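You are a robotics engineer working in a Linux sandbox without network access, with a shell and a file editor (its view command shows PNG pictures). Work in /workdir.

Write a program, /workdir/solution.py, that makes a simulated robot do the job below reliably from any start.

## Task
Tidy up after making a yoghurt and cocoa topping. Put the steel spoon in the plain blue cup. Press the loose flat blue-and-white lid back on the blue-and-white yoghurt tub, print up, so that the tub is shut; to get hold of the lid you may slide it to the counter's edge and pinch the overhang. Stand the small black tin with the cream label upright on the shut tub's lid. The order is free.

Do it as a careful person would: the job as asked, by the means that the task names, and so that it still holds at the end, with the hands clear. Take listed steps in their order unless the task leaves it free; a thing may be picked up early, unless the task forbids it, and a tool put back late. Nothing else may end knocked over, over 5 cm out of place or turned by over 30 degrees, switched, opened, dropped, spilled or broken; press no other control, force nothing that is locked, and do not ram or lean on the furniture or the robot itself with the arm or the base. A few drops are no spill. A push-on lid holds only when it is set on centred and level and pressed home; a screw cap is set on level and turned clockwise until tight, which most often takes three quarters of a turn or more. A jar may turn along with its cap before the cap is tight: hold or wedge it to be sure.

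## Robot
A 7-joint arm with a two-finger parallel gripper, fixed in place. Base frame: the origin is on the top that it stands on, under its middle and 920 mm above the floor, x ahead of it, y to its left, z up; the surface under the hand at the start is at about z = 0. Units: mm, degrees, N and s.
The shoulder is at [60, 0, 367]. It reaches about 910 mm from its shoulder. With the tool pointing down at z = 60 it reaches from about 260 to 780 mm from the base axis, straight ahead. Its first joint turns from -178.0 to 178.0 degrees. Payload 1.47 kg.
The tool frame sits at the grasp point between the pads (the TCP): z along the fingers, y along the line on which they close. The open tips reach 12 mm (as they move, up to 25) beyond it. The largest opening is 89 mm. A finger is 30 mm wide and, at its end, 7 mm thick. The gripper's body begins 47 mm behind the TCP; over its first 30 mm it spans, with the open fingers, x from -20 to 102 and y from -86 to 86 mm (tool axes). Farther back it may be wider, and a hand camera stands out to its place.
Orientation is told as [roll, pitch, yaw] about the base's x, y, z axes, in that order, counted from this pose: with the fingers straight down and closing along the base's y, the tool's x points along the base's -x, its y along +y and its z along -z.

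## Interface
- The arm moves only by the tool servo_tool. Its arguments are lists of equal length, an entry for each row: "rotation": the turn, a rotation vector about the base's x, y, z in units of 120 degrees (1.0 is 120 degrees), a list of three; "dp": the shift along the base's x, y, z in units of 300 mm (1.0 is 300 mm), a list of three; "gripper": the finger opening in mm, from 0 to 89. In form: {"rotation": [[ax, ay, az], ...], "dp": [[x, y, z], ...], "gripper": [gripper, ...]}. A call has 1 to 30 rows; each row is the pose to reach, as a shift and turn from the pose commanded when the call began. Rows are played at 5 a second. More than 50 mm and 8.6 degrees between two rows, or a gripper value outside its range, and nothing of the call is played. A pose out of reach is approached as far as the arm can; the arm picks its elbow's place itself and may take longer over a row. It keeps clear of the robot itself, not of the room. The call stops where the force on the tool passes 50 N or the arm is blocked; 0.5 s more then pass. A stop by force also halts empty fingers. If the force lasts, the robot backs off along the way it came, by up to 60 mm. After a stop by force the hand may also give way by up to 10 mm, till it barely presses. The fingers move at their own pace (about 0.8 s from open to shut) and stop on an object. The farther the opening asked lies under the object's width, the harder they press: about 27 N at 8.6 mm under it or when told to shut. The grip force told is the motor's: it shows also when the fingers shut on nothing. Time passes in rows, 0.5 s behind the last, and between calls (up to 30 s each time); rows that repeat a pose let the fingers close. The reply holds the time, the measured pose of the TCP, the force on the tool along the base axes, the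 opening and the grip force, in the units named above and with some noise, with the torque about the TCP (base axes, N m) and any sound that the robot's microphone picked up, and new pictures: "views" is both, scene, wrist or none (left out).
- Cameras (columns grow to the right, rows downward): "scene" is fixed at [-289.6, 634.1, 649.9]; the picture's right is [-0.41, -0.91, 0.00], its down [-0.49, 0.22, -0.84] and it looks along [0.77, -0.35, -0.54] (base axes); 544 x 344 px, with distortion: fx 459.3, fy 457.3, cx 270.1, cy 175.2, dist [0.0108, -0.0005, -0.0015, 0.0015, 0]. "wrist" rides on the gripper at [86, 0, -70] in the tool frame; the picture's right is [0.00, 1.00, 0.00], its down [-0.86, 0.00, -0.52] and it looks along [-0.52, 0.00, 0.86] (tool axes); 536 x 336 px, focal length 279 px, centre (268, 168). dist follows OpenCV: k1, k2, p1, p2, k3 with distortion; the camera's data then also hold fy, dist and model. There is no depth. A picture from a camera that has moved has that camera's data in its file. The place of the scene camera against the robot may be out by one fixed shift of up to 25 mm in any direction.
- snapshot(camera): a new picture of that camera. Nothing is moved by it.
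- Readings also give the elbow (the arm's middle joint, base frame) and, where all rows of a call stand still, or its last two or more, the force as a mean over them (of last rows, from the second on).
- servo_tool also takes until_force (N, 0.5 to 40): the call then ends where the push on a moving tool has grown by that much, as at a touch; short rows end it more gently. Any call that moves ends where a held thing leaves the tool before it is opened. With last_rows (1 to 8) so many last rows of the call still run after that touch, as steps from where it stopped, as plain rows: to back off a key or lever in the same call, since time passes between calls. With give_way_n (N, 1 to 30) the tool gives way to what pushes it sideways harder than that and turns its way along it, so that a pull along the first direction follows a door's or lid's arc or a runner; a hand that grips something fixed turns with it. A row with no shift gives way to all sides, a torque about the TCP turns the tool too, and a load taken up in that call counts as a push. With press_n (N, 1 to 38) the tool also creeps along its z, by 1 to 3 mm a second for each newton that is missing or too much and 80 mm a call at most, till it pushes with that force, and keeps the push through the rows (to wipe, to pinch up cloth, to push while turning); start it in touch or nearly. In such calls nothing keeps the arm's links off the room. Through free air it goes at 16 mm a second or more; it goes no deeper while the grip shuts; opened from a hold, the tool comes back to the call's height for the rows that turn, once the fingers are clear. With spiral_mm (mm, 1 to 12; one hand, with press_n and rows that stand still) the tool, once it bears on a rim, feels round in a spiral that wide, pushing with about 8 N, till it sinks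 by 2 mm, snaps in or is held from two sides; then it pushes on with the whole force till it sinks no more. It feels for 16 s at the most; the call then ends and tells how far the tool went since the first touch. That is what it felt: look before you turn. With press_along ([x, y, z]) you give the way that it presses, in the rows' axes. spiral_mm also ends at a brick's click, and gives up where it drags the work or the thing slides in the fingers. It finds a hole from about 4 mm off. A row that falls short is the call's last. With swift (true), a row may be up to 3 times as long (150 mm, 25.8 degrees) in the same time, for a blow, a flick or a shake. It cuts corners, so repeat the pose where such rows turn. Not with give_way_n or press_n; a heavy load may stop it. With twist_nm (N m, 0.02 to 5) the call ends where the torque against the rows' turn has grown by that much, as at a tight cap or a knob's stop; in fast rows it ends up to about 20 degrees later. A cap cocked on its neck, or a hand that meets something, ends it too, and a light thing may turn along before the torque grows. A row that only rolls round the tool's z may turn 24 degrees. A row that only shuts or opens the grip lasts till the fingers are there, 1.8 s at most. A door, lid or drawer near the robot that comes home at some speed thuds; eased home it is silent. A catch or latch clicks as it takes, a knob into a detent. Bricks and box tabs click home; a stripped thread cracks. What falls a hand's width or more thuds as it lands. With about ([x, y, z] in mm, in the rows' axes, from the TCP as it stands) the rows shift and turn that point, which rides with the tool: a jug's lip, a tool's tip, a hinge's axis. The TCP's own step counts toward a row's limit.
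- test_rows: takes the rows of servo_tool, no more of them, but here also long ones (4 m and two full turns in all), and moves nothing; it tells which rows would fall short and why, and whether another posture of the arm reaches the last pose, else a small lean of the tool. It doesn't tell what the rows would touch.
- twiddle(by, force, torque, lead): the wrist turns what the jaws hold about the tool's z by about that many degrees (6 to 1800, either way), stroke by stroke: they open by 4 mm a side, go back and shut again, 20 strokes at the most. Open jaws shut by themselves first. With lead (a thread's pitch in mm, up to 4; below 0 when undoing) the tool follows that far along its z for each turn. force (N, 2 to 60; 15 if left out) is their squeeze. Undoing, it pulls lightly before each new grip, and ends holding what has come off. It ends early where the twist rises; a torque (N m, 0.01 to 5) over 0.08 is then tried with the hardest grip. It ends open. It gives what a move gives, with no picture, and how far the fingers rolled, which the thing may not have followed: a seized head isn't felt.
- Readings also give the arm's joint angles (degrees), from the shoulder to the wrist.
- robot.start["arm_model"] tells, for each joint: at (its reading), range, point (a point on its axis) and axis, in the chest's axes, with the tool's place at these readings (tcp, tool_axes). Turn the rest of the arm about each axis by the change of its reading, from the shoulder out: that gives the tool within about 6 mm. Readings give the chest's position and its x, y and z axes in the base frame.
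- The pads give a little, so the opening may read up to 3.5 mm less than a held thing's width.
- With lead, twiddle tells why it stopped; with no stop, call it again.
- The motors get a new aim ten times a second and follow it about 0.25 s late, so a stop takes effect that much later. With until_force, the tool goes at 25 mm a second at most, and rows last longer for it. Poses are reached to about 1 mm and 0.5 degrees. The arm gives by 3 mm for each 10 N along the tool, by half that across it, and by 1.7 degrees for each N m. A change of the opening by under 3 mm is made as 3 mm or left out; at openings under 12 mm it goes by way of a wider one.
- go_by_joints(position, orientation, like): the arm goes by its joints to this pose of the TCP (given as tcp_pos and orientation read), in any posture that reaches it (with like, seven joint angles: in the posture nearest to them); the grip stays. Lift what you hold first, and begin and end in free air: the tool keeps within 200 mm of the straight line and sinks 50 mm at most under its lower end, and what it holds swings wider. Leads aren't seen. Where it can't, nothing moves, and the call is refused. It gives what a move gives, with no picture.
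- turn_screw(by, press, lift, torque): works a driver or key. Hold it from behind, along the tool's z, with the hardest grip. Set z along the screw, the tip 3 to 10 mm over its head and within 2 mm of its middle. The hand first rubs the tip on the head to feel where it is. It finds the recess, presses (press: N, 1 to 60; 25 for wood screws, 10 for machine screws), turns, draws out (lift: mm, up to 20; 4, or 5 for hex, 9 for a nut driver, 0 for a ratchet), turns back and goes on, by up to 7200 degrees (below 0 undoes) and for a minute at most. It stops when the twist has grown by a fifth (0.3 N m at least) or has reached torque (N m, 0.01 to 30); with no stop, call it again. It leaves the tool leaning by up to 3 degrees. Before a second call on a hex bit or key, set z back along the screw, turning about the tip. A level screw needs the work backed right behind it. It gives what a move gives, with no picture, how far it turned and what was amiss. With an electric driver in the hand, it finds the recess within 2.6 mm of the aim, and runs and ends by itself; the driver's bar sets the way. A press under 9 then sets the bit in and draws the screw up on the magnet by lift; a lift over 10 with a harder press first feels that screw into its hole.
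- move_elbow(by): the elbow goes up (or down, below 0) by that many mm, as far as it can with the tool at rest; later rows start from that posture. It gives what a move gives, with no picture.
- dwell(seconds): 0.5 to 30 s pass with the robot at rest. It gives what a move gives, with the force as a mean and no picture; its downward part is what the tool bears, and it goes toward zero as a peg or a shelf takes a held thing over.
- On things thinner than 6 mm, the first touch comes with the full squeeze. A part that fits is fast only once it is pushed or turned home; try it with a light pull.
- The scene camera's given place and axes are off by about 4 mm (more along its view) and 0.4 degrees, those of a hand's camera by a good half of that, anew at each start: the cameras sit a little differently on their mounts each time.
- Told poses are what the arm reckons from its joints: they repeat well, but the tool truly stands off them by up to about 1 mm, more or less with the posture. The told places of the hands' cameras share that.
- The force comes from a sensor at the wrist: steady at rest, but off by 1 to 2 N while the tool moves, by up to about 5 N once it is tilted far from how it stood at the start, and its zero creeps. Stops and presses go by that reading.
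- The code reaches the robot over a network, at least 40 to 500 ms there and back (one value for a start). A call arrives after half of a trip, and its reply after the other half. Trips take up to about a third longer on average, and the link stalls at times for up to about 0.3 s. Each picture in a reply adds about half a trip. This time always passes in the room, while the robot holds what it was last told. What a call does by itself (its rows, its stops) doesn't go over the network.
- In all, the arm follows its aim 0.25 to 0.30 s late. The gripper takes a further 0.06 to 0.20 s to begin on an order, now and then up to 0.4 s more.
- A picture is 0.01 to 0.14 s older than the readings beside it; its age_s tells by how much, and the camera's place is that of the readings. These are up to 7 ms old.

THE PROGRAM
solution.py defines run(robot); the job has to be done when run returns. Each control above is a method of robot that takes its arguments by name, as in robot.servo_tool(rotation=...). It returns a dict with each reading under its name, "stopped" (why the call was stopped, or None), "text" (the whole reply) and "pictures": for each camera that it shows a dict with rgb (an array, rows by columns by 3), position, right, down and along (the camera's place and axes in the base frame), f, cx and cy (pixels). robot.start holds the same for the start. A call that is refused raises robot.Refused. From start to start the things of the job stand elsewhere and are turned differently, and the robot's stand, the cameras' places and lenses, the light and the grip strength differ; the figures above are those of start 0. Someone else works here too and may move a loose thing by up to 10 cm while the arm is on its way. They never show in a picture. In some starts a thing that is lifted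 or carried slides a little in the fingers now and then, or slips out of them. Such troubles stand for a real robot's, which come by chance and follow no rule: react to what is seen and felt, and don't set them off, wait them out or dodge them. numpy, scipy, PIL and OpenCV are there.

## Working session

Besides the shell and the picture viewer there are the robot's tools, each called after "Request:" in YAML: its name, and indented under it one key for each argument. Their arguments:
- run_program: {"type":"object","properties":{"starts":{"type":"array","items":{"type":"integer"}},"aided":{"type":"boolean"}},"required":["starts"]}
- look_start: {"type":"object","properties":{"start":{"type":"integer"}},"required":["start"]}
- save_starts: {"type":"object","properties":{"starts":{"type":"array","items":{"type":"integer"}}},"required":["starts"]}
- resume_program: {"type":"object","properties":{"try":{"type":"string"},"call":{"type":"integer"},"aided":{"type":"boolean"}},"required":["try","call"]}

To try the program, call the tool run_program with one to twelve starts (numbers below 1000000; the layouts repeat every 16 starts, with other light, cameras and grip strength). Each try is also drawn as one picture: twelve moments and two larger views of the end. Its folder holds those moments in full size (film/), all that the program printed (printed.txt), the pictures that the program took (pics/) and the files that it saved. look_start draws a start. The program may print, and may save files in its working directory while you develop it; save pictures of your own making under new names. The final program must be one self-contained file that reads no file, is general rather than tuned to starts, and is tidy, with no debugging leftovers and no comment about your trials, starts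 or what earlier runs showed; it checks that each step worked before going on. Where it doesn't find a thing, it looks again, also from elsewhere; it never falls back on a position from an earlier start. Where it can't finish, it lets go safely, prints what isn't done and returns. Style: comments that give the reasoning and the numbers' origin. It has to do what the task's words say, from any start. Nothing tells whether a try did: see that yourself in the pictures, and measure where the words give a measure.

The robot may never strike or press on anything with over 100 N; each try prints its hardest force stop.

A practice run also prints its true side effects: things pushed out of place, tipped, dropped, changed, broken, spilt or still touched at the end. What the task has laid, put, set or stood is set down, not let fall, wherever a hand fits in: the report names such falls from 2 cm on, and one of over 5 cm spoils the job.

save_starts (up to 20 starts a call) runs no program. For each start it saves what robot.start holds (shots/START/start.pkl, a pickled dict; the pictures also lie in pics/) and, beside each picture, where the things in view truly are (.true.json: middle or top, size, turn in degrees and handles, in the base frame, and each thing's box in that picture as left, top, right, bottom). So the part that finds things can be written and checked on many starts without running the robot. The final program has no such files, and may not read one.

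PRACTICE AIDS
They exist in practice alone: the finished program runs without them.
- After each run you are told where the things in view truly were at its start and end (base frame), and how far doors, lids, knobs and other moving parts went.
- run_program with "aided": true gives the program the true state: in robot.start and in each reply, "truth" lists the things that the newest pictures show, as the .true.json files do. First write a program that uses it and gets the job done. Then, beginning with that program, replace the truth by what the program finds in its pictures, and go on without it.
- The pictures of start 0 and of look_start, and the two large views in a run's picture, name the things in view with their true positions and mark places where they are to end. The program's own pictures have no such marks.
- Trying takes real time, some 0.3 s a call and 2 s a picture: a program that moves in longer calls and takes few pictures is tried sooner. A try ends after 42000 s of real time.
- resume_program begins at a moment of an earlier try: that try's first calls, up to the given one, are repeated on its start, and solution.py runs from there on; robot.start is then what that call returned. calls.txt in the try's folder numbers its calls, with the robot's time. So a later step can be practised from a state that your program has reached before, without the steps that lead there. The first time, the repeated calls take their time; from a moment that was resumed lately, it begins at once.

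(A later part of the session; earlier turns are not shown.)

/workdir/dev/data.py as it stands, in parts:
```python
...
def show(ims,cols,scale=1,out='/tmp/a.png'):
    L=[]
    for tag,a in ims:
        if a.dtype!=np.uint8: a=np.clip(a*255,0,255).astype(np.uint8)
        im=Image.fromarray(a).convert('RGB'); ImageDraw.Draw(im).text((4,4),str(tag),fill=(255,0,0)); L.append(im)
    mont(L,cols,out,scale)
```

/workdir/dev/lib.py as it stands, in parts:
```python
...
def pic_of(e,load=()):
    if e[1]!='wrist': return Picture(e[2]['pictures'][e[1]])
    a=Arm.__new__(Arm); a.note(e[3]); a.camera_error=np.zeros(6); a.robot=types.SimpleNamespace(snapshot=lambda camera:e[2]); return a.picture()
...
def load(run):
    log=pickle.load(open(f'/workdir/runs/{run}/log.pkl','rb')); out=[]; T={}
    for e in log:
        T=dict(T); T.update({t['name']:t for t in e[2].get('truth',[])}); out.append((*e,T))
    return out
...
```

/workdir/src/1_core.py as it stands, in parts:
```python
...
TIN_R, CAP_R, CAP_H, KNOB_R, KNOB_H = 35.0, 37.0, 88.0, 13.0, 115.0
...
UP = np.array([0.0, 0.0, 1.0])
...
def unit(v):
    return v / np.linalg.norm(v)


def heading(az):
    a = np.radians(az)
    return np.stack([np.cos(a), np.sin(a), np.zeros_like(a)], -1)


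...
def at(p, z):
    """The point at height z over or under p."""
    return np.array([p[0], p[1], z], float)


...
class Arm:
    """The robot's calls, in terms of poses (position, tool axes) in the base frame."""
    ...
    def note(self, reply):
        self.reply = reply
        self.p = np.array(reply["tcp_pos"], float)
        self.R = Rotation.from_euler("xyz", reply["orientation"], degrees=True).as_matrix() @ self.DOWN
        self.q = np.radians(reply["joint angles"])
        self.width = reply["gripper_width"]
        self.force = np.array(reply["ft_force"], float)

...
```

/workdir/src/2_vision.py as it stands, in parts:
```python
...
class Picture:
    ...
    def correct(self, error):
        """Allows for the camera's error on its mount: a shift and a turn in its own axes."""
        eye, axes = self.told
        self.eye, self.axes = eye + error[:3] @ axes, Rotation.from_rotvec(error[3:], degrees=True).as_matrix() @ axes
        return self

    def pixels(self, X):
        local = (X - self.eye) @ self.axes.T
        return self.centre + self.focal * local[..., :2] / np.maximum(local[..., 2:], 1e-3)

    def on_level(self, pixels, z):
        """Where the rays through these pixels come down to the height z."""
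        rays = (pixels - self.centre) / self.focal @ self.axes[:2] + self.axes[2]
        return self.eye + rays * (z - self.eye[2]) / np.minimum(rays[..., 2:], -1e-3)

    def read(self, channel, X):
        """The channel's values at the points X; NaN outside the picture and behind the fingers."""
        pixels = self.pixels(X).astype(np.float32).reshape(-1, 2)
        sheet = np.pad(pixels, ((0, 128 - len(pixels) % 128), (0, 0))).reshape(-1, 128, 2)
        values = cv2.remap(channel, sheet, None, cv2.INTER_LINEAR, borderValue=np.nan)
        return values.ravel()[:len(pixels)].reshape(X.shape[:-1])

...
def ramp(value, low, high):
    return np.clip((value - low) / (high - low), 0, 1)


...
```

Request:
resume_program:
  try: "051_start62"
  call: 139
  aided: true

```text
start 62: the program ran to its end; ended at 324 s after 17 calls; force stops 0; side effects: cocoa tin is still touched; cocoa tin/cap is still touched; picture: runs/054_start62/film.png
truly, at the start (base frame, mm): cupping spoon middle [611.0, 34.0, 7.0], turned 55.0 degrees; bean cup middle [776.0, 46.0, 43.0], turned 51.0 degrees; dairy tub middle [837.0, 262.0, 55.0], turned 136.0 degrees; cocoa tin middle [728.0, -163.0, 43.0], turned -25.0 degrees; lid middle [696.0, 229.0, 5.0], turned -135.0 degrees
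truly, at the end (base frame, mm): bean cup middle [776.0, 46.0, 43.0], turned 51.0 degrees; dairy tub middle [837.0, 261.0, 55.0], turned 136.0 degrees; cocoa tin middle [674.0, -73.0, 205.0], turned -20.0 degrees; lid middle [837.0, 261.0, 108.0], turned -134.0 degrees; cocoa tin lid middle [685.0, -92.0, 258.0], turned -20.0 degrees; kettle lid middle [590.0, -281.0, 215.0], turned to -0.0 degrees (shut 0.0, open 82.0); coffee box middle [830.0, -230.0, 85.0], turned -143.0 degrees; kettle middle [577.0, -306.0, 114.0], turned -115.0 degrees; kettle base middle [590.0, -278.0, 12.0], turned -115.0 degrees; kettle switch middle [480.0, -287.0, 38.0], turned to -0.0 degrees (shut 0.0, open 14.0); recipe block middle [1047.0, -14.0, 95.0], turned -135.0 degrees
truly, parts that move: kettle lid turns from 0 (shut) to 82 (open) degrees: -0 at the start, -0 to -0 on the way, -0 at the end; kettle switch turns from 0 (shut) to 14 (open) degrees: -0 at the start, -0 to -0 on the way, -0 at the end
```

```bash
cd /workdir && cat dev/exp.log
```

```text
== 60
grip 379.7 57 w 69.9 27.4 ahead 9.6 up -14.4 tilt 0 0 cap 0.0 57.0 [-0.1 -0.3  0.6] [-0.07, -0.02, 0.01] 
z87 381.8 87 w 69.9 28.2 ahead 10.0 up -15.2 tilt 0 0 cap -1.0 58.0 [-0.1 -0.1 -0.6] [-0.06, 0.0, 0.0] 
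z100 383.5 99 w 69.9 27.1 ahead 9.3 up -14.4 tilt 0 0 cap 0.0 58.0 [ 0.1  0.  -0.6] [-0.08, 0.02, 0.02] 
z110 384.7 110 w 69.9 27.5 ahead 9.9 up -14.7 tilt 0 0 cap -1.0 58.0 [-0.3 -0.1 -0.7] [-0.07, -0.01, -0.03] 
z120 385.9 120 w 69.7 26.5 ahead 8.2 up -15.0 tilt 0 0 cap 0.0 57.0 [ 0.   0.2 -0.7] [-0.08, 0.01, 0.02] 
z130 387.7 130 w 69.7 26.2 ahead 8.3 up -15.4 tilt 0 0 cap 0.0 58.0 [-0.3  0.2 -0.9] [-0.05, -0.02, -0.03] 
z140 388.8 140 w 69.2 6.7 ahead -7.1 up -26.1 tilt 22 22 cap 22.2 57.5 [-0.5  0.1 -0.8] [-0.05, -0.03, -0.06] 
z150 389.9 150 w 69.2 27.3 ahead -7.0 up -26.2 tilt 22 22 cap 22.2 57.5 [ 0.1  0.2 -0.4] [-0.11, 0.04, 0.01] 
z170 391.9 170 w 69.2 27.1 ahead -6.9 up -26.7 tilt 22 22 cap 22.1 58.3 [-0.4 -0.1 -0.6] [-0.06, -0.02, -0.05] 
z200 393.3 200 w 69.2 27.1 ahead -7.2 up -26.6 tilt 22 22 cap 22.2 58.4 [-0.1  0.1 -0.4] [-0.1, 0.0, -0.01] 
z235 394.6 236 w 69.2 27.4 ahead -6.3 up -26.6 tilt 22 22 cap 21.2 58.0 [-0.1 -0.4 -0.7] [-0.02, 0.02, 0.0] 
back 398.1 236 w 69.2 26.9 ahead -7.2 up -26.5 tilt 22 22 cap 22.2 58.4 [ 0.   0.4 -0.8] [-0.07, 0.02, 0.01] 
== 57
grip 344.3 57 w 68.9 27.7 ahead 8.8 up -14.2 tilt 0 0 cap 0.0 57.0 [ 0.2 -0.2  2.5] [0.23, 0.2, 0.01] 
z87 346.2 87 w 68.9 27.7 ahead 9.1 up -14.7 tilt 0 0 cap 0.0 58.0 [-0.2  0.1  1.3] [0.19, 0.23, 0.01] 
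z100 348.1 99 w 68.9 27.7 ahead 8.6 up -14.9 tilt 0 0 cap 0.0 58.0 [-0.3  0.2  1.5] [0.19, 0.24, 0.0] 
z110 349.4 111 w 68.4 15.9 ahead -7.0 up -26.7 tilt 23 23 cap 22.2 57.5 [-0.1 -0.1  1.4] [0.21, 0.23, 0.03] 
z120 350.8 119 w 68.4 27.5 ahead -7.0 up -25.4 tilt 23 23 cap 23.0 57.8 [-0.2  0.   1.4] [0.19, 0.23, 0.03] 
z130 352.7 131 w 68.4 27.4 ahead -6.7 up -26.6 tilt 23 23 cap 22.2 57.5 [-0.2  0.2  1.5] [0.19, 0.24, 0.0] 
z140 353.9 140 w 68.4 27.7 ahead -7.3 up -26.8 tilt 23 23 cap 22.8 57.7 [-0.1 -0.1  1.6] [0.22, 0.26, 0.03] 
z150 355.2 150 w 68.4 27.6 ahead -6.8 up -25.9 tilt 23 23 cap 22.2 57.5 [-0.1  0.   1.4] [0.19, 0.23, 0.01] 
z170 357.3 170 w 68.4 27.4 ahead -7.2 up -27.3 tilt 23 23 cap 23.0 58.7 [-0.3  0.2  1.1] [0.16, 0.19, 0.01] 
z200 358.7 200 w 68.4 27.5 ahead -6.8 up -26.4 tilt 23 23 cap 22.2 57.5 [-0.3  0.2  1.4] [0.19, 0.22, 0.01] 
z235 360.2 234 w 68.4 28.0 ahead -7.3 up -26.5 tilt 23 23 cap 22.8 57.7 [-0.1 -0.1  1.3] [0.2, 0.21, 0.03] 
back 363.0 235 w 68.4 26.9 ahead -7.4 up -26.6 tilt 23 23 cap 23.0 57.8 [0.1 0.  1.6] [0.21, 0.27, 0.0] 
== 62
grip 308.2 56 w 66.9 27.6 ahead 7.4 up -13.0 tilt 0 0 cap 0.0 57.0 [0.6 0.4 0.2] [-0.08, 0.08, -0.14] 
z87 310.6 88 w 66.9 27.7 ahead 8.1 up -13.9 tilt 0 0 cap 0.0 58.0 [ 1.   0.4 -1.6] [-0.08, 0.02, -0.15] 
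z100 312.1 99 w 66.9 13.8 ahead 2.3 up -31.3 tilt 22 22 cap 21.1 58.0 [ 0.8  0.3 -1.3] [-0.04, 0.04, -0.12] 
z110 313.1 110 w 66.9 27.6 ahead 2.5 up -30.9 tilt 22 22 cap 22.0 57.4 [ 0.9  0.3 -1.1] [-0.03, 0.06, -0.13] 
z120 314.1 120 w 66.9 27.5 ahead 2.1 up -31.3 tilt 22 22 cap 21.4 58.1 [ 0.8  0.3 -1.3] [-0.04, 0.04, -0.13] 
z130 315.5 130 w 66.9 27.3 ahead 2.5 up -31.5 tilt 22 22 cap 21.1 58.0 [ 0.9  0.3 -1.4] [-0.04, 0.04, -0.13] 
z140 316.5 139 w 66.9 27.0 ahead 2.9 up -31.3 tilt 22 22 cap 21.1 58.0 [ 0.6  0.3 -1.4] [-0.05, 0.02, -0.09] 
z150 317.5 150 w 66.9 27.3 ahead 1.8 up -30.6 tilt 22 22 cap 22.0 57.4 [ 0.7  0.3 -1.4] [-0.05, 0.03, -0.11] 
z170 319.1 171 w 66.9 27.4 ahead 2.1 up -31.7 tilt 22 22 cap 22.0 58.3 [ 1.   0.3 -1.6] [-0.06, 0.04, -0.15] 
z200 320.2 199 w 66.9 27.1 ahead 2.7 up -31.3 tilt 22 22 cap 21.1 58.0 [ 0.8  0.2 -1.4] [-0.04, 0.04, -0.11] 
z235 321.4 235 w 66.9 27.5 ahead 2.6 up -30.1 tilt 22 22 cap 22.0 57.4 [ 1.   0.7 -1.4] [-0.08, 0.04, -0.17] 
back 323.8 236 w 66.9 26.9 ahead 2.8 up -30.8 tilt 22 22 cap 22.0 57.4 [ 1.1  0.2 -1.3] [-0.02, 0.05, -0.13] 
```

```bash
cd /workdir && cat > /tmp/s.py <<'E'
exec(open('/workdir/dev/lib.py').read())
ims=[]
for n in ('60','57','62'):
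    L=pickle.load(open(f'/workdir/dev/held_{n}.pkl','rb'))
    for i in (0,4,5): ims.append((n+L[i][0],np.array(L[i][2]['pictures']['wrist']['rgb'])))
show(ims,3,1)
E
python /tmp/s.py
```

```text
(no output)
```

View /tmp/a.png

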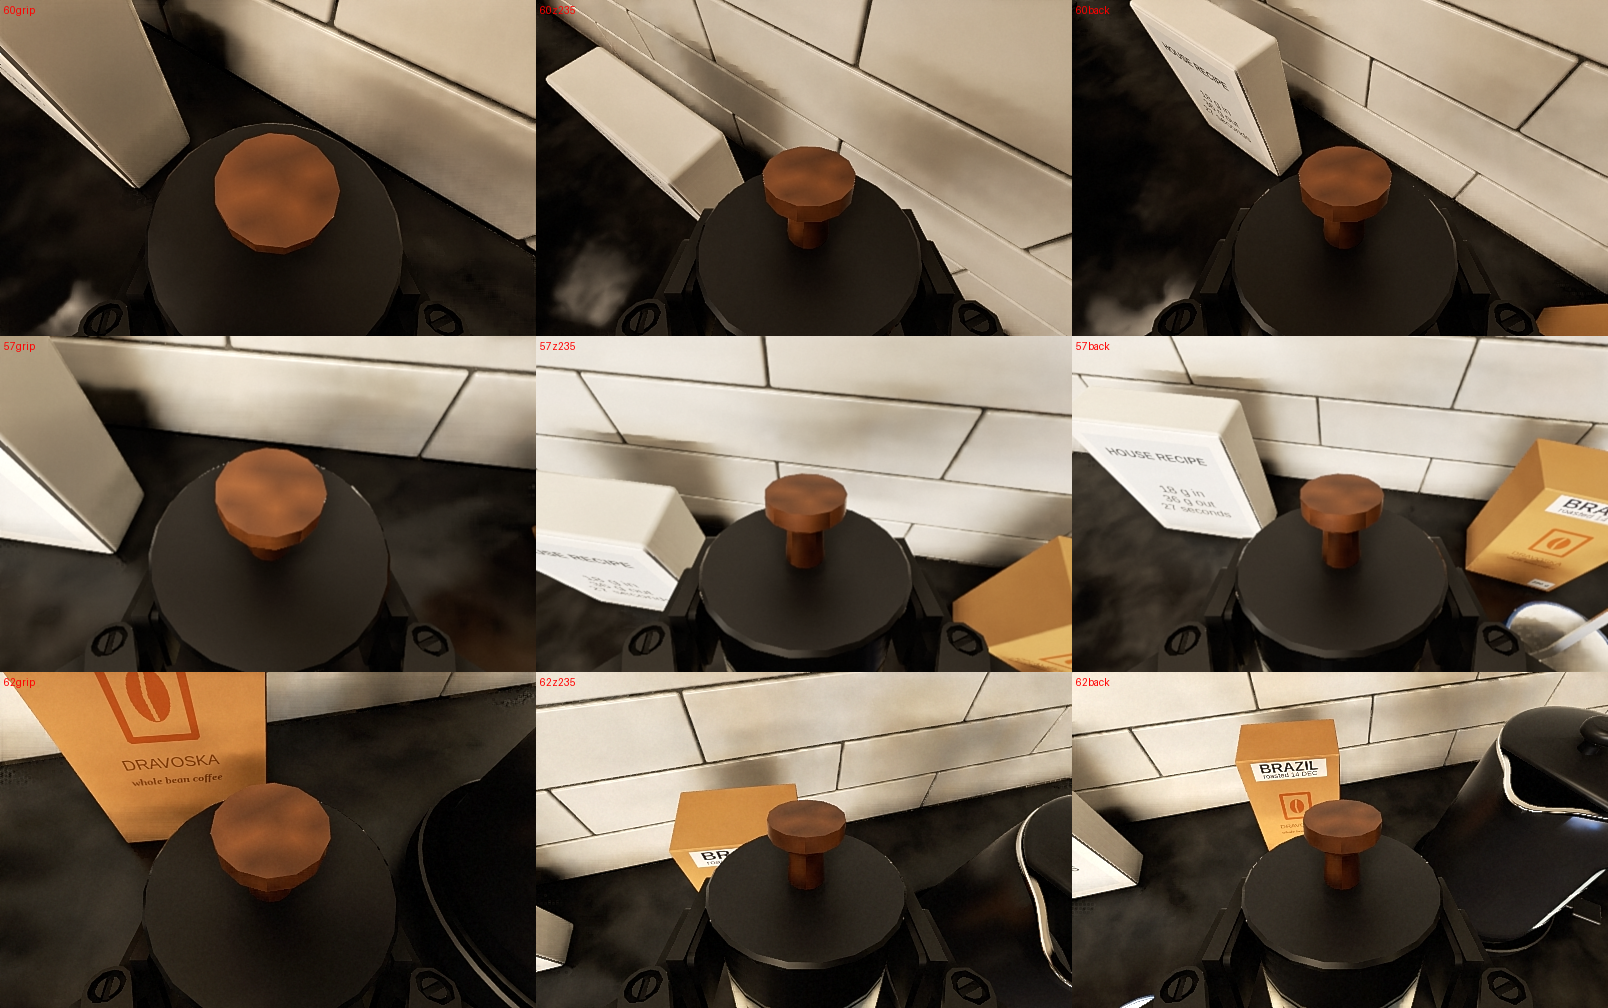

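```bash
cd /workdir && cat > dev/ev8.py <<'E'
exec(open('/workdir/dev/lib.py').read())
import time
def held():
    for f in sorted(glob.glob('/workdir/dev/held_*.pkl')):
        n=f[-6:-4]; err=load(f'051_start{n}')[-1][4]
        for e in pickle.load(open(f,'rb')):
            T={t['name']:t for t in e[2]['truth']}; a=Arm.__new__(Arm); a.note(e[3])
            yield n+e[0],pic_of(e).correct(err),a,T,e
def true_pose(a,T):
    way=unit(at(a.R[:,2],0)); c,t=np.array(T['cocoa tin lid']['centre']),np.array(T['cocoa tin']['centre']); lean=T['cocoa tin']['tilt']*np.sign((c-t)@way+.01)
    axis=np.cos(np.radians(lean))*UP+np.sin(np.radians(lean))*way
    return ((c+t)/2-71.25*axis),lean,way
def fit(pic,a,dims=(12.8,7,5.5),start=None):
    R,p=a.R,a.p; way=unit(at(R[:,2],0))
    v,u=np.mgrid[0:336:3,100:440:3]; rays=pic.on_level(np.stack([u,v],-1),pic.eye[2]-1).reshape(-1,3)-pic.eye
    brown=ramp(-pic.blue[v,u].ravel(),0.14,0.3); ok=np.isfinite(brown); rays,brown=rays[ok],brown[ok]
    depth=np.array([0,dims[1]/2,dims[1],10,14,18,22,27,27])[:,None]; radii=np.array([dims[0]]*3+[dims[2]]*5+[CAP_R-2])[:,None]
    def mis(x,soft):
        axis=np.cos(np.radians(x[3]))*UP+np.sin(np.radians(x[3]))*way; c=x[:3]-depth*axis-pic.eye
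        d=np.linalg.norm(((c@axis)[:,None]/(rays@axis))[...,None]*rays-c[:,None],axis=-1)-radii
        m=0.5-0.5*np.tanh(d[:-1].min(0)/soft); cap=0.5-0.5*np.tanh(d[-1])
        return (m-brown)*np.maximum(m,cap)
    x=np.r_[p+8*way+54*UP,8]
    for soft in (3,0.6):
        f=least_squares(mis,x,args=(soft,),diff_step=None,x_scale=[1,1,1,2],max_nfev=25); x=f.x
    axis=np.cos(np.radians(x[3]))*UP+np.sin(np.radians(x[3]))*way
    return x[:3]-KNOB_H*axis,x[3],f.cost
if __name__=='__main__':
    H=list(held())
    for dims in ((12.8,7,5.5),(12.8,6,5.5),(12.8,7,6),(12.8,6,6),(12.8,8,6),(12.8,7,6.5)):
        print(dims,sum(fit(h[1],h[2],dims)[2] for h in H[::4]))
    for tag,pic,a,T,e in H:
        t0=time.time(); foot,lean,cost=fit(pic,a,(12.8,7,6)); tf,tl,way=true_pose(a,T); d=foot-tf
        print(tag,'lean %.1f true %d'%(lean,tl),'foot err %.1f %.1f %.1f'%(d@way,d@np.cross(UP,way),d[2]),'cost %.0f'%cost,'%.1fs'%(time.time()-t0))
E
python dev/ev8.py
```

```text
(12.8, 7, 5.5) 42.05195620182445
(12.8, 6, 5.5) 41.58019621335373
(12.8, 7, 6) 32.775255683547044
(12.8, 6, 6) 32.20236034255827
(12.8, 8, 6) 35.40209788497204
(12.8, 7, 6.5) 25.733492867950595
57grip lean 2.6 true 0 foot err -7.2 1.9 1.9 cost 4 0.6s
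57z87 lean 2.4 true 0 foot err -6.9 1.9 1.6 cost 6 0.9s
57z120 lean 25.5 true 23 foot err -6.4 2.0 2.8 cost 7 0.8s
57z150 lean 25.7 true 23 foot err -6.2 2.0 2.5 cost 8 0.6s
57z235 lean 25.7 true 23 foot err -5.9 1.8 2.4 cost 7 0.7s
57back lean 25.9 true 23 foot err -6.8 1.3 3.1 cost 7 0.5s
60grip lean 6.3 true 0 foot err -13.2 -1.5 2.3 cost 8 0.7s
60z87 lean 7.4 true 0 foot err -15.6 -1.6 3.0 cost 8 0.6s
60z120 lean 8.8 true 0 foot err -18.2 -1.4 2.9 cost 8 0.7s
60z150 lean 23.3 true 22 foot err -3.0 -1.5 1.4 cost 6 0.8s
60z235 lean 24.0 true 22 foot err -4.1 -1.3 1.9 cost 5 1.3s
60back lean 23.2 true 22 foot err -2.6 -1.6 2.3 cost 6 1.0s
62grip lean 1.8 true 0 foot err -3.1 -0.4 0.9 cost 6 0.9s
62z87 lean 2.1 true 0 foot err -4.1 -0.5 1.3 cost 6 1.5s
62z120 lean 29.3 true 22 foot err 0.9 0.2 -20.0 cost 28 1.9s
62z150 lean 23.8 true 22 foot err -3.0 -0.2 2.6 cost 6 1.7s
62z235 lean 24.5 true 22 foot err -4.0 -1.0 2.1 cost 7 2.3s
62back lean 24.6 true 22 foot err -4.5 -0.8 2.6 cost 7 2.5s
```

```bash
cd /workdir && cat > /tmp/s.py <<'E'
exec(open('/workdir/dev/ev8.py').read().split("if __name__")[0])
H=list(held()); ims=[]
A=heading(np.arange(0,360,6.))
for i in (0,4,6,10,12,14):
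    tag,pic,a,T,e=H[i]; tf,tl,way=true_pose(a,T); Rr=Rotation.from_rotvec(np.cross(UP,way)*tl,degrees=True).as_matrix()
    im=cv2.resize(np.array(e[2]['pictures']['wrist']['rgb']),None,fx=2,fy=2,interpolation=cv2.INTER_CUBIC); im=(255*(im/255.)**0.7).astype(np.uint8)
    for r,z in ((13,115),(13,108),(6.5,88),(37,88)):
        for u,v in pic.pixels(tf+(r*A+z*UP)@Rr.T): cv2.circle(im,(int(2*u+1),int(2*v+1)),1,(0,255,0),-1)
    ims.append((tag,im[170:672,270:810].copy()))
show(ims,3,1)
E
python /tmp/s.py
```

```text
(no output)
```

View /tmp/a.png

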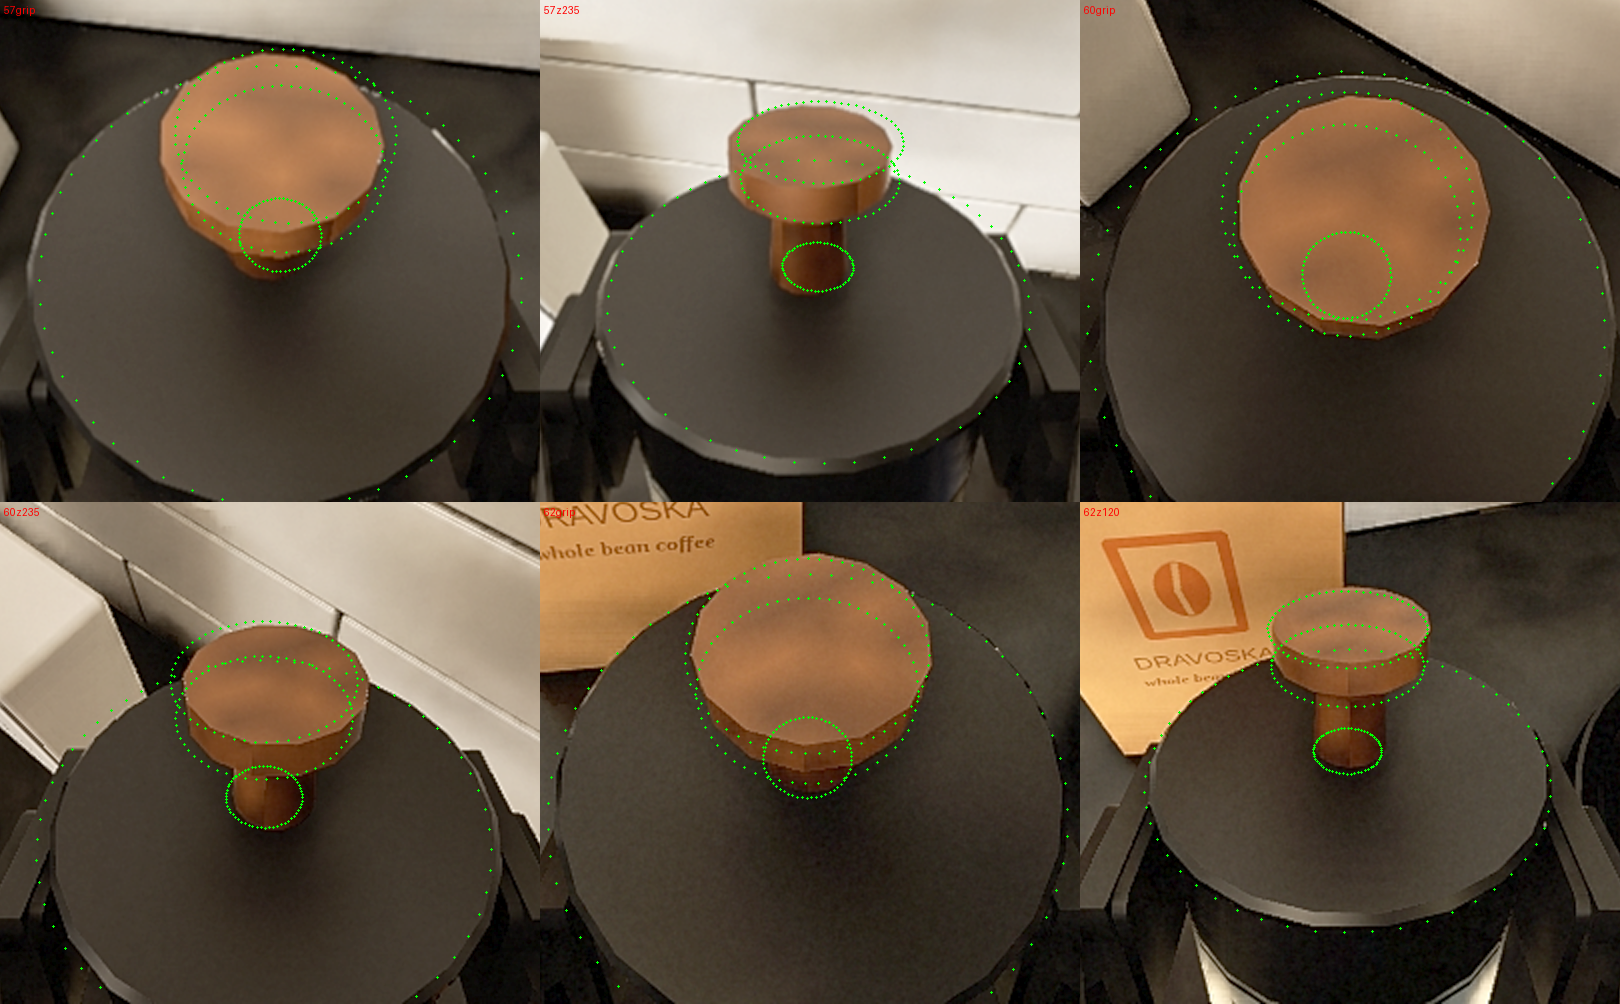

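```bash
cd /workdir; ls; wc -l src/*.py; cat build.sh; cat src/1_core.py
```

```text
__pycache__
build.sh
dev
mont.py
pics
runs
shots
solution.py
src
start0
  252 src/1_core.py
  476 src/2_vision.py
  154 src/3_plan.py
  138 src/4_routes.py
  533 src/5_job.py
 1553 total
#!/bin/bash
cd /workdir; cat src/[1-9]*.py > solution.py; [ "$1" = dev ] && cat dev/trace.py >> solution.py; python -m py_compile solution.py && wc -l solution.py
"""Shut the yoghurt tub, stand the cocoa tin on it and put the spoon in the blue cup.

Things are found by fitting their shapes to pictures of the wrist camera. Every step looks, picks
one of many routes by reach and clearance, looks again from close by, acts and checks the result.
Lengths are in mm, angles in degrees and forces in N, in the base frame unless said otherwise.
"""
import warnings
from collections import namedtuple

import cv2
import numpy as np
from scipy import ndimage
from scipy.optimize import least_squares
from scipy.spatial.transform import Rotation

warnings.simplefilter("ignore", RuntimeWarning)     # NaN stands for "not in view" throughout

# Sizes of the things, as measured on them.
LID_R, LID_H, SKIRT_R, LABEL_R, LABEL_SUNK = 49.0, 9.5, 47.4, 33.3, 2.2
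TUB_R, TUB_H, SHUT_H = 45.0, 109.0, 113.0
CUP_R, CUP_INNER_R, CUP_H, CUP_FLOOR = 46.0, 43.5, 85.0, 8.0
TIN_R, CAP_R, CAP_H, KNOB_R, KNOB_H = 35.0, 37.0, 88.0, 13.0, 115.0
SPOON_L, SPOON_H, BOWL_R, BOWL_Z, HANDLE_W, HANDLE_Z = 172.0, 15.0, 19.0, 9.0, 9.0, 6.0
COUNTER_DEPTH = 590.0      # from its edge to the wall

OPEN = 89.0
FINGER_W = 30.0
CAMERA_AT = np.array([86.0, 0.0, -70.0])   # in the tool frame, from the robot's description
CAMERA_LEAN = 31.0                         # its view against the fingers: asin(0.52)
TRAVEL_Z = 310.0    # clears the tallest things (240) although a joint move may sink by 50
UP = np.array([0.0, 0.0, 1.0])


class Trouble(Exception):
    """A step did not go as meant. It may be tried again."""


# ------------------------------------------------------------------------------------ geometry

def unit(v):
    return v / np.linalg.norm(v)


def heading(az):
    a = np.radians(az)
    return np.stack([np.cos(a), np.sin(a), np.zeros_like(a)], -1)


def azimuth(v):
    return np.degrees(np.arctan2(v[1], v[0]))


def at(p, z):
    """The point at height z over or under p."""
    return np.array([p[0], p[1], z], float)


def apart(a, b):
    """Distance as seen from above."""
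    return np.hypot(a[0] - b[0], a[1] - b[1])


def leaning(az, tilt):
    """Tool axes: the fingers lean from straight down towards az, with the camera on that side."""
    s, c = np.sin(np.radians(tilt)), np.cos(np.radians(tilt))
    x, z = c * heading(az) + s * UP, s * heading(az) - c * UP
    return np.column_stack([x, np.cross(z, x), z])


def lying(az, side, dip=0.0):
    """Tool axes: one finger over the other, pointing to az; camera to the left (1) or right (-1)."""
    x, z = heading(az + 90 * side), leaning(az, 90 - dip)[:, 2]
    return np.column_stack([x, np.cross(z, x), z])


def tip_reach(opening):
    """How far the finger tips stand out beyond the TCP: they swing on links as they close."""
    return np.interp(opening, [0, 20, 45, 70, 89], [25.1, 26.4, 24.4, 19.6, 13.2])


def blend(a, b, share):
    """The pose at this share of the way from pose a to pose b. Works on stacks of poses too."""
    turn = Rotation.from_matrix(b[1] @ np.swapaxes(a[1], -1, -2)).as_rotvec()
    return a[0] + share * (b[0] - a[0]), Rotation.from_rotvec(share * turn).as_matrix() @ a[1]


def angle_between(Ra, Rb):
    return np.degrees(Rotation.from_matrix(Rb @ np.swapaxes(Ra, -1, -2)).magnitude())


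# ----------------------------------------------------------------------------------------- arm

class Arm:
    """The robot's calls, in terms of poses (position, tool axes) in the base frame."""
    DOWN = np.diag([-1.0, 1.0, -1.0])   # the tool axes at orientation [0, 0, 0]

    def __init__(self, robot):
        self.robot = robot
        self.note(robot.start)
        self.opening = min(self.width, OPEN)
        self.camera_error = np.zeros(6)

    def note(self, reply):
        self.reply = reply
        self.p = np.array(reply["tcp_pos"], float)
        self.R = Rotation.from_euler("xyz", reply["orientation"], degrees=True).as_matrix() @ self.DOWN
        self.q = np.radians(reply["joint angles"])
        self.width = reply["gripper_width"]
        self.force = np.array(reply["ft_force"], float)

    def rows(self, poses):
        turns = [Rotation.from_matrix(R @ self.R.T).as_rotvec(degrees=True) for _, R in poses]
        return dict(rotation=[(turn / 120).tolist() for turn in turns],
                    dp=[((p - self.p) / 300).tolist() for p, _ in poses],
                    gripper=[float(self.opening)] * len(poses))

    def play(self, poses, **guards):
        """Plays one row for each pose. True if a guard (until_force) ended it at a touch."""
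        for first in range(0, len(poses), 30):
            self.note(self.robot.servo_tool(**self.rows(poses[first:first + 30]), **guards))
            why = self.reply["stopped"]
            if why and "until_force" in guards and "force on the tool changed" in why:
                return True
            if why:
                raise Trouble(why)
            if any(key.startswith("out of reach") for key in self.reply):
                raise Trouble("a pose was out of reach")
        return False

    def move(self, p, R=None, step=18.0):
        """A straight move in rows of `step` mm and 5 degrees on average, eased at both ends.

        Easing makes the middle rows pi/2 times as long, which stays under 50 mm and 8.6 degrees.
        """
        here = self.p, self.R
        goal = p, self.R if R is None else R
        count = int(max(np.linalg.norm(goal[0] - self.p) / step, angle_between(self.R, goal[1]) / 5)) + 1
        shares = (1 - np.cos(np.pi * np.arange(1, count + 1) / count)) / 2
        self.play([blend(here, goal, share) for share in shares])

    def feel(self, p, force, step=2.0):
        """Goes towards p at an even pace till the tool touches something. True if it did."""
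        count = int(np.linalg.norm(p - self.p) / step) + 1
        line = np.linspace(self.p, p, count + 1)[1:]
        return self.play([(point, self.R) for point in line], until_force=force)

    def grip(self, opening):
        self.opening = opening
        self.play([(self.p, self.R)] * 2)

    def weigh(self):
        """The force on the tool, as a mean at rest."""
        self.note(self.robot.dwell(seconds=0.6))
        return np.array(self.reply["mean force"], float)

    def ease(self, unloaded):
        """Gives way, in small steps, to whatever has come to push the tool since it was `unloaded`."""
        for _ in range(7):
            push = self.weigh() - unloaded
            if np.linalg.norm(push) < 0.8:      # the reading wanders by some 0.3 N
                return
            self.move(self.p + 1.3 * unit(push))
        raise Trouble("the hand does not come free")

    def bear_down(self, force, shift=np.zeros(3), **extras):
        """Presses straight down, and drags along by `shift`. True if something snapped."""
        count = 6 + int(np.linalg.norm(shift) / 1.5)
        rows = self.rows([(self.p + share * shift, self.R) for share in np.linspace(0, 1, count)])
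        self.note(self.robot.servo_tool(**rows, press_n=force, press_along=[0, 0, -1], **extras))
        return "snap" in self.reply.get("heard", "")

    def can_follow(self, stops):
        """The robot's own word on whether it reaches these poses one after the other."""
        return "would fall short" not in self.robot.test_rows(**self.rows([(s.p, s.R) for s in stops]))

    def jump(self, p, R, q):
        """Goes by joints to a pose in free air, in the posture q. False if the robot refuses."""
        orientation = Rotation.from_matrix(R @ self.DOWN).as_euler("xyz", degrees=True)
        try:
            self.note(self.robot.go_by_joints(position=p.tolist(), orientation=orientation.tolist(),
                                              like=np.degrees(q).tolist()))
        except self.robot.Refused:
            return False
        if self.reply["stopped"]:
            raise Trouble(self.reply["stopped"])
        return True

    def picture(self, camera="wrist"):
        """A new picture. In one of the wrist camera the fingers are blanked out."""
        picture = Picture(self.robot.snapshot(camera=camera)["pictures"][camera])
        if camera == "wrist":
            picture.correct(self.camera_error)
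            balls = np.array(finger_balls(self.width))
            for finger in (balls[0::2], balls[1::2]):
                hidden = picture.cover(self.p + finger[:, :3] @ self.R.T, finger[:, 3] + 1.5)
                picture.grey[hidden] = picture.blue[hidden] = np.nan
        return picture


class Kinematics:
    """Poses from joint angles and back, for many postures at once, from the robot's arm model."""
    LEVER = 200.0   # mm of position error that weigh as much as a radian

    def __init__(self, start):
        model = start["arm_model"]
        chest, origin = np.array(start["chest axes"], float).T, np.array(start["chest position"])
        self.zero, self.limits = np.radians(model["at"]), np.radians(model["range"])
        self.points = np.array(model["point"]) @ chest.T + origin
        self.axes = np.array([unit(chest @ axis) for axis in model["axis"]])
        self.tcp = chest @ model["tcp"] + origin
        self.tool = Rotation.from_matrix(chest @ np.array(model["tool_axes"]).T).as_matrix()
        self.cross = np.array([np.cross(np.eye(3), axis) for axis in self.axes])
        self.shoulder = self.points[1]

    def forward(self, q):
        """TCP, tool axes, and a point on each joint's axis with that axis."""
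        R, shift = np.tile(np.eye(3), (len(q), 1, 1)), np.zeros((len(q), 3))
        points, axes = np.empty((2, len(q), 7, 3))
        for i, K in enumerate(self.cross):
            points[:, i], axes[:, i] = R @ self.points[i] + shift, R @ self.axes[i]
            turn = (q[:, i] - self.zero[i])[:, None, None]
            R = R @ (np.eye(3) + np.sin(turn) * K + (1 - np.cos(turn)) * (K @ K))
            shift = points[:, i] - R @ self.points[i]
        return R @ self.tcp + shift, R @ self.tool, points, axes

    def solve(self, q, p, R, steps, raise_elbow=0):
        """Damped least squares from q. Gives the angles, the miss in mm and the arm's agility."""
        for step in range(steps):
            tcp, tool, points, axes = self.forward(q)
            twist = np.cross(tool, R, axis=1).sum(2) / 2
            error = np.hstack([(p - tcp) / self.LEVER, twist])
            J = np.concatenate([np.cross(axes, tcp[:, None] - points) / self.LEVER, axes], 2)
            JJ = J.transpose(0, 2, 1) @ J
            wish = np.zeros_like(q)     # the third joint at zero puts the elbow on top
            wish[:, 2] = -0.5 * q[:, 2] * (step < raise_elbow)
            rest = error - (wish[:, None] @ J)[:, 0]
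            change = wish + (J @ np.linalg.solve(JJ + 0.003 * np.eye(6), rest[..., None]))[..., 0]
            change /= np.maximum(1, np.abs(change).max(1, keepdims=True) / 0.4)
            q = np.clip(q + change, *self.limits.T)
        miss = self.LEVER * (np.linalg.norm(error, axis=1) + np.linalg.norm(tool - R, axis=(1, 2)) / 2)
        return q, miss, np.sqrt(np.abs(np.linalg.eigvalsh(JJ)[:, 0]))

    def guesses(self, p):
        """Postures to solve from: elbow up and facing p, with the wrist in its various ways."""
        wrists = np.radians([(j5, j6, j7) for j5, j6 in ((0, 60), (-90, 70), (90, 70), (0, -40))
                             for j7 in (-110, 0, 110)])
        q = np.zeros((len(p), len(wrists), 7))
        q[..., 0] = np.arctan2(p[:, 1] - self.shoulder[1], p[:, 0] - self.shoulder[0])[:, None]
        q[..., 1], q[..., 3], q[..., 4:] = np.radians(25), np.radians(100), wrists
        return q
```

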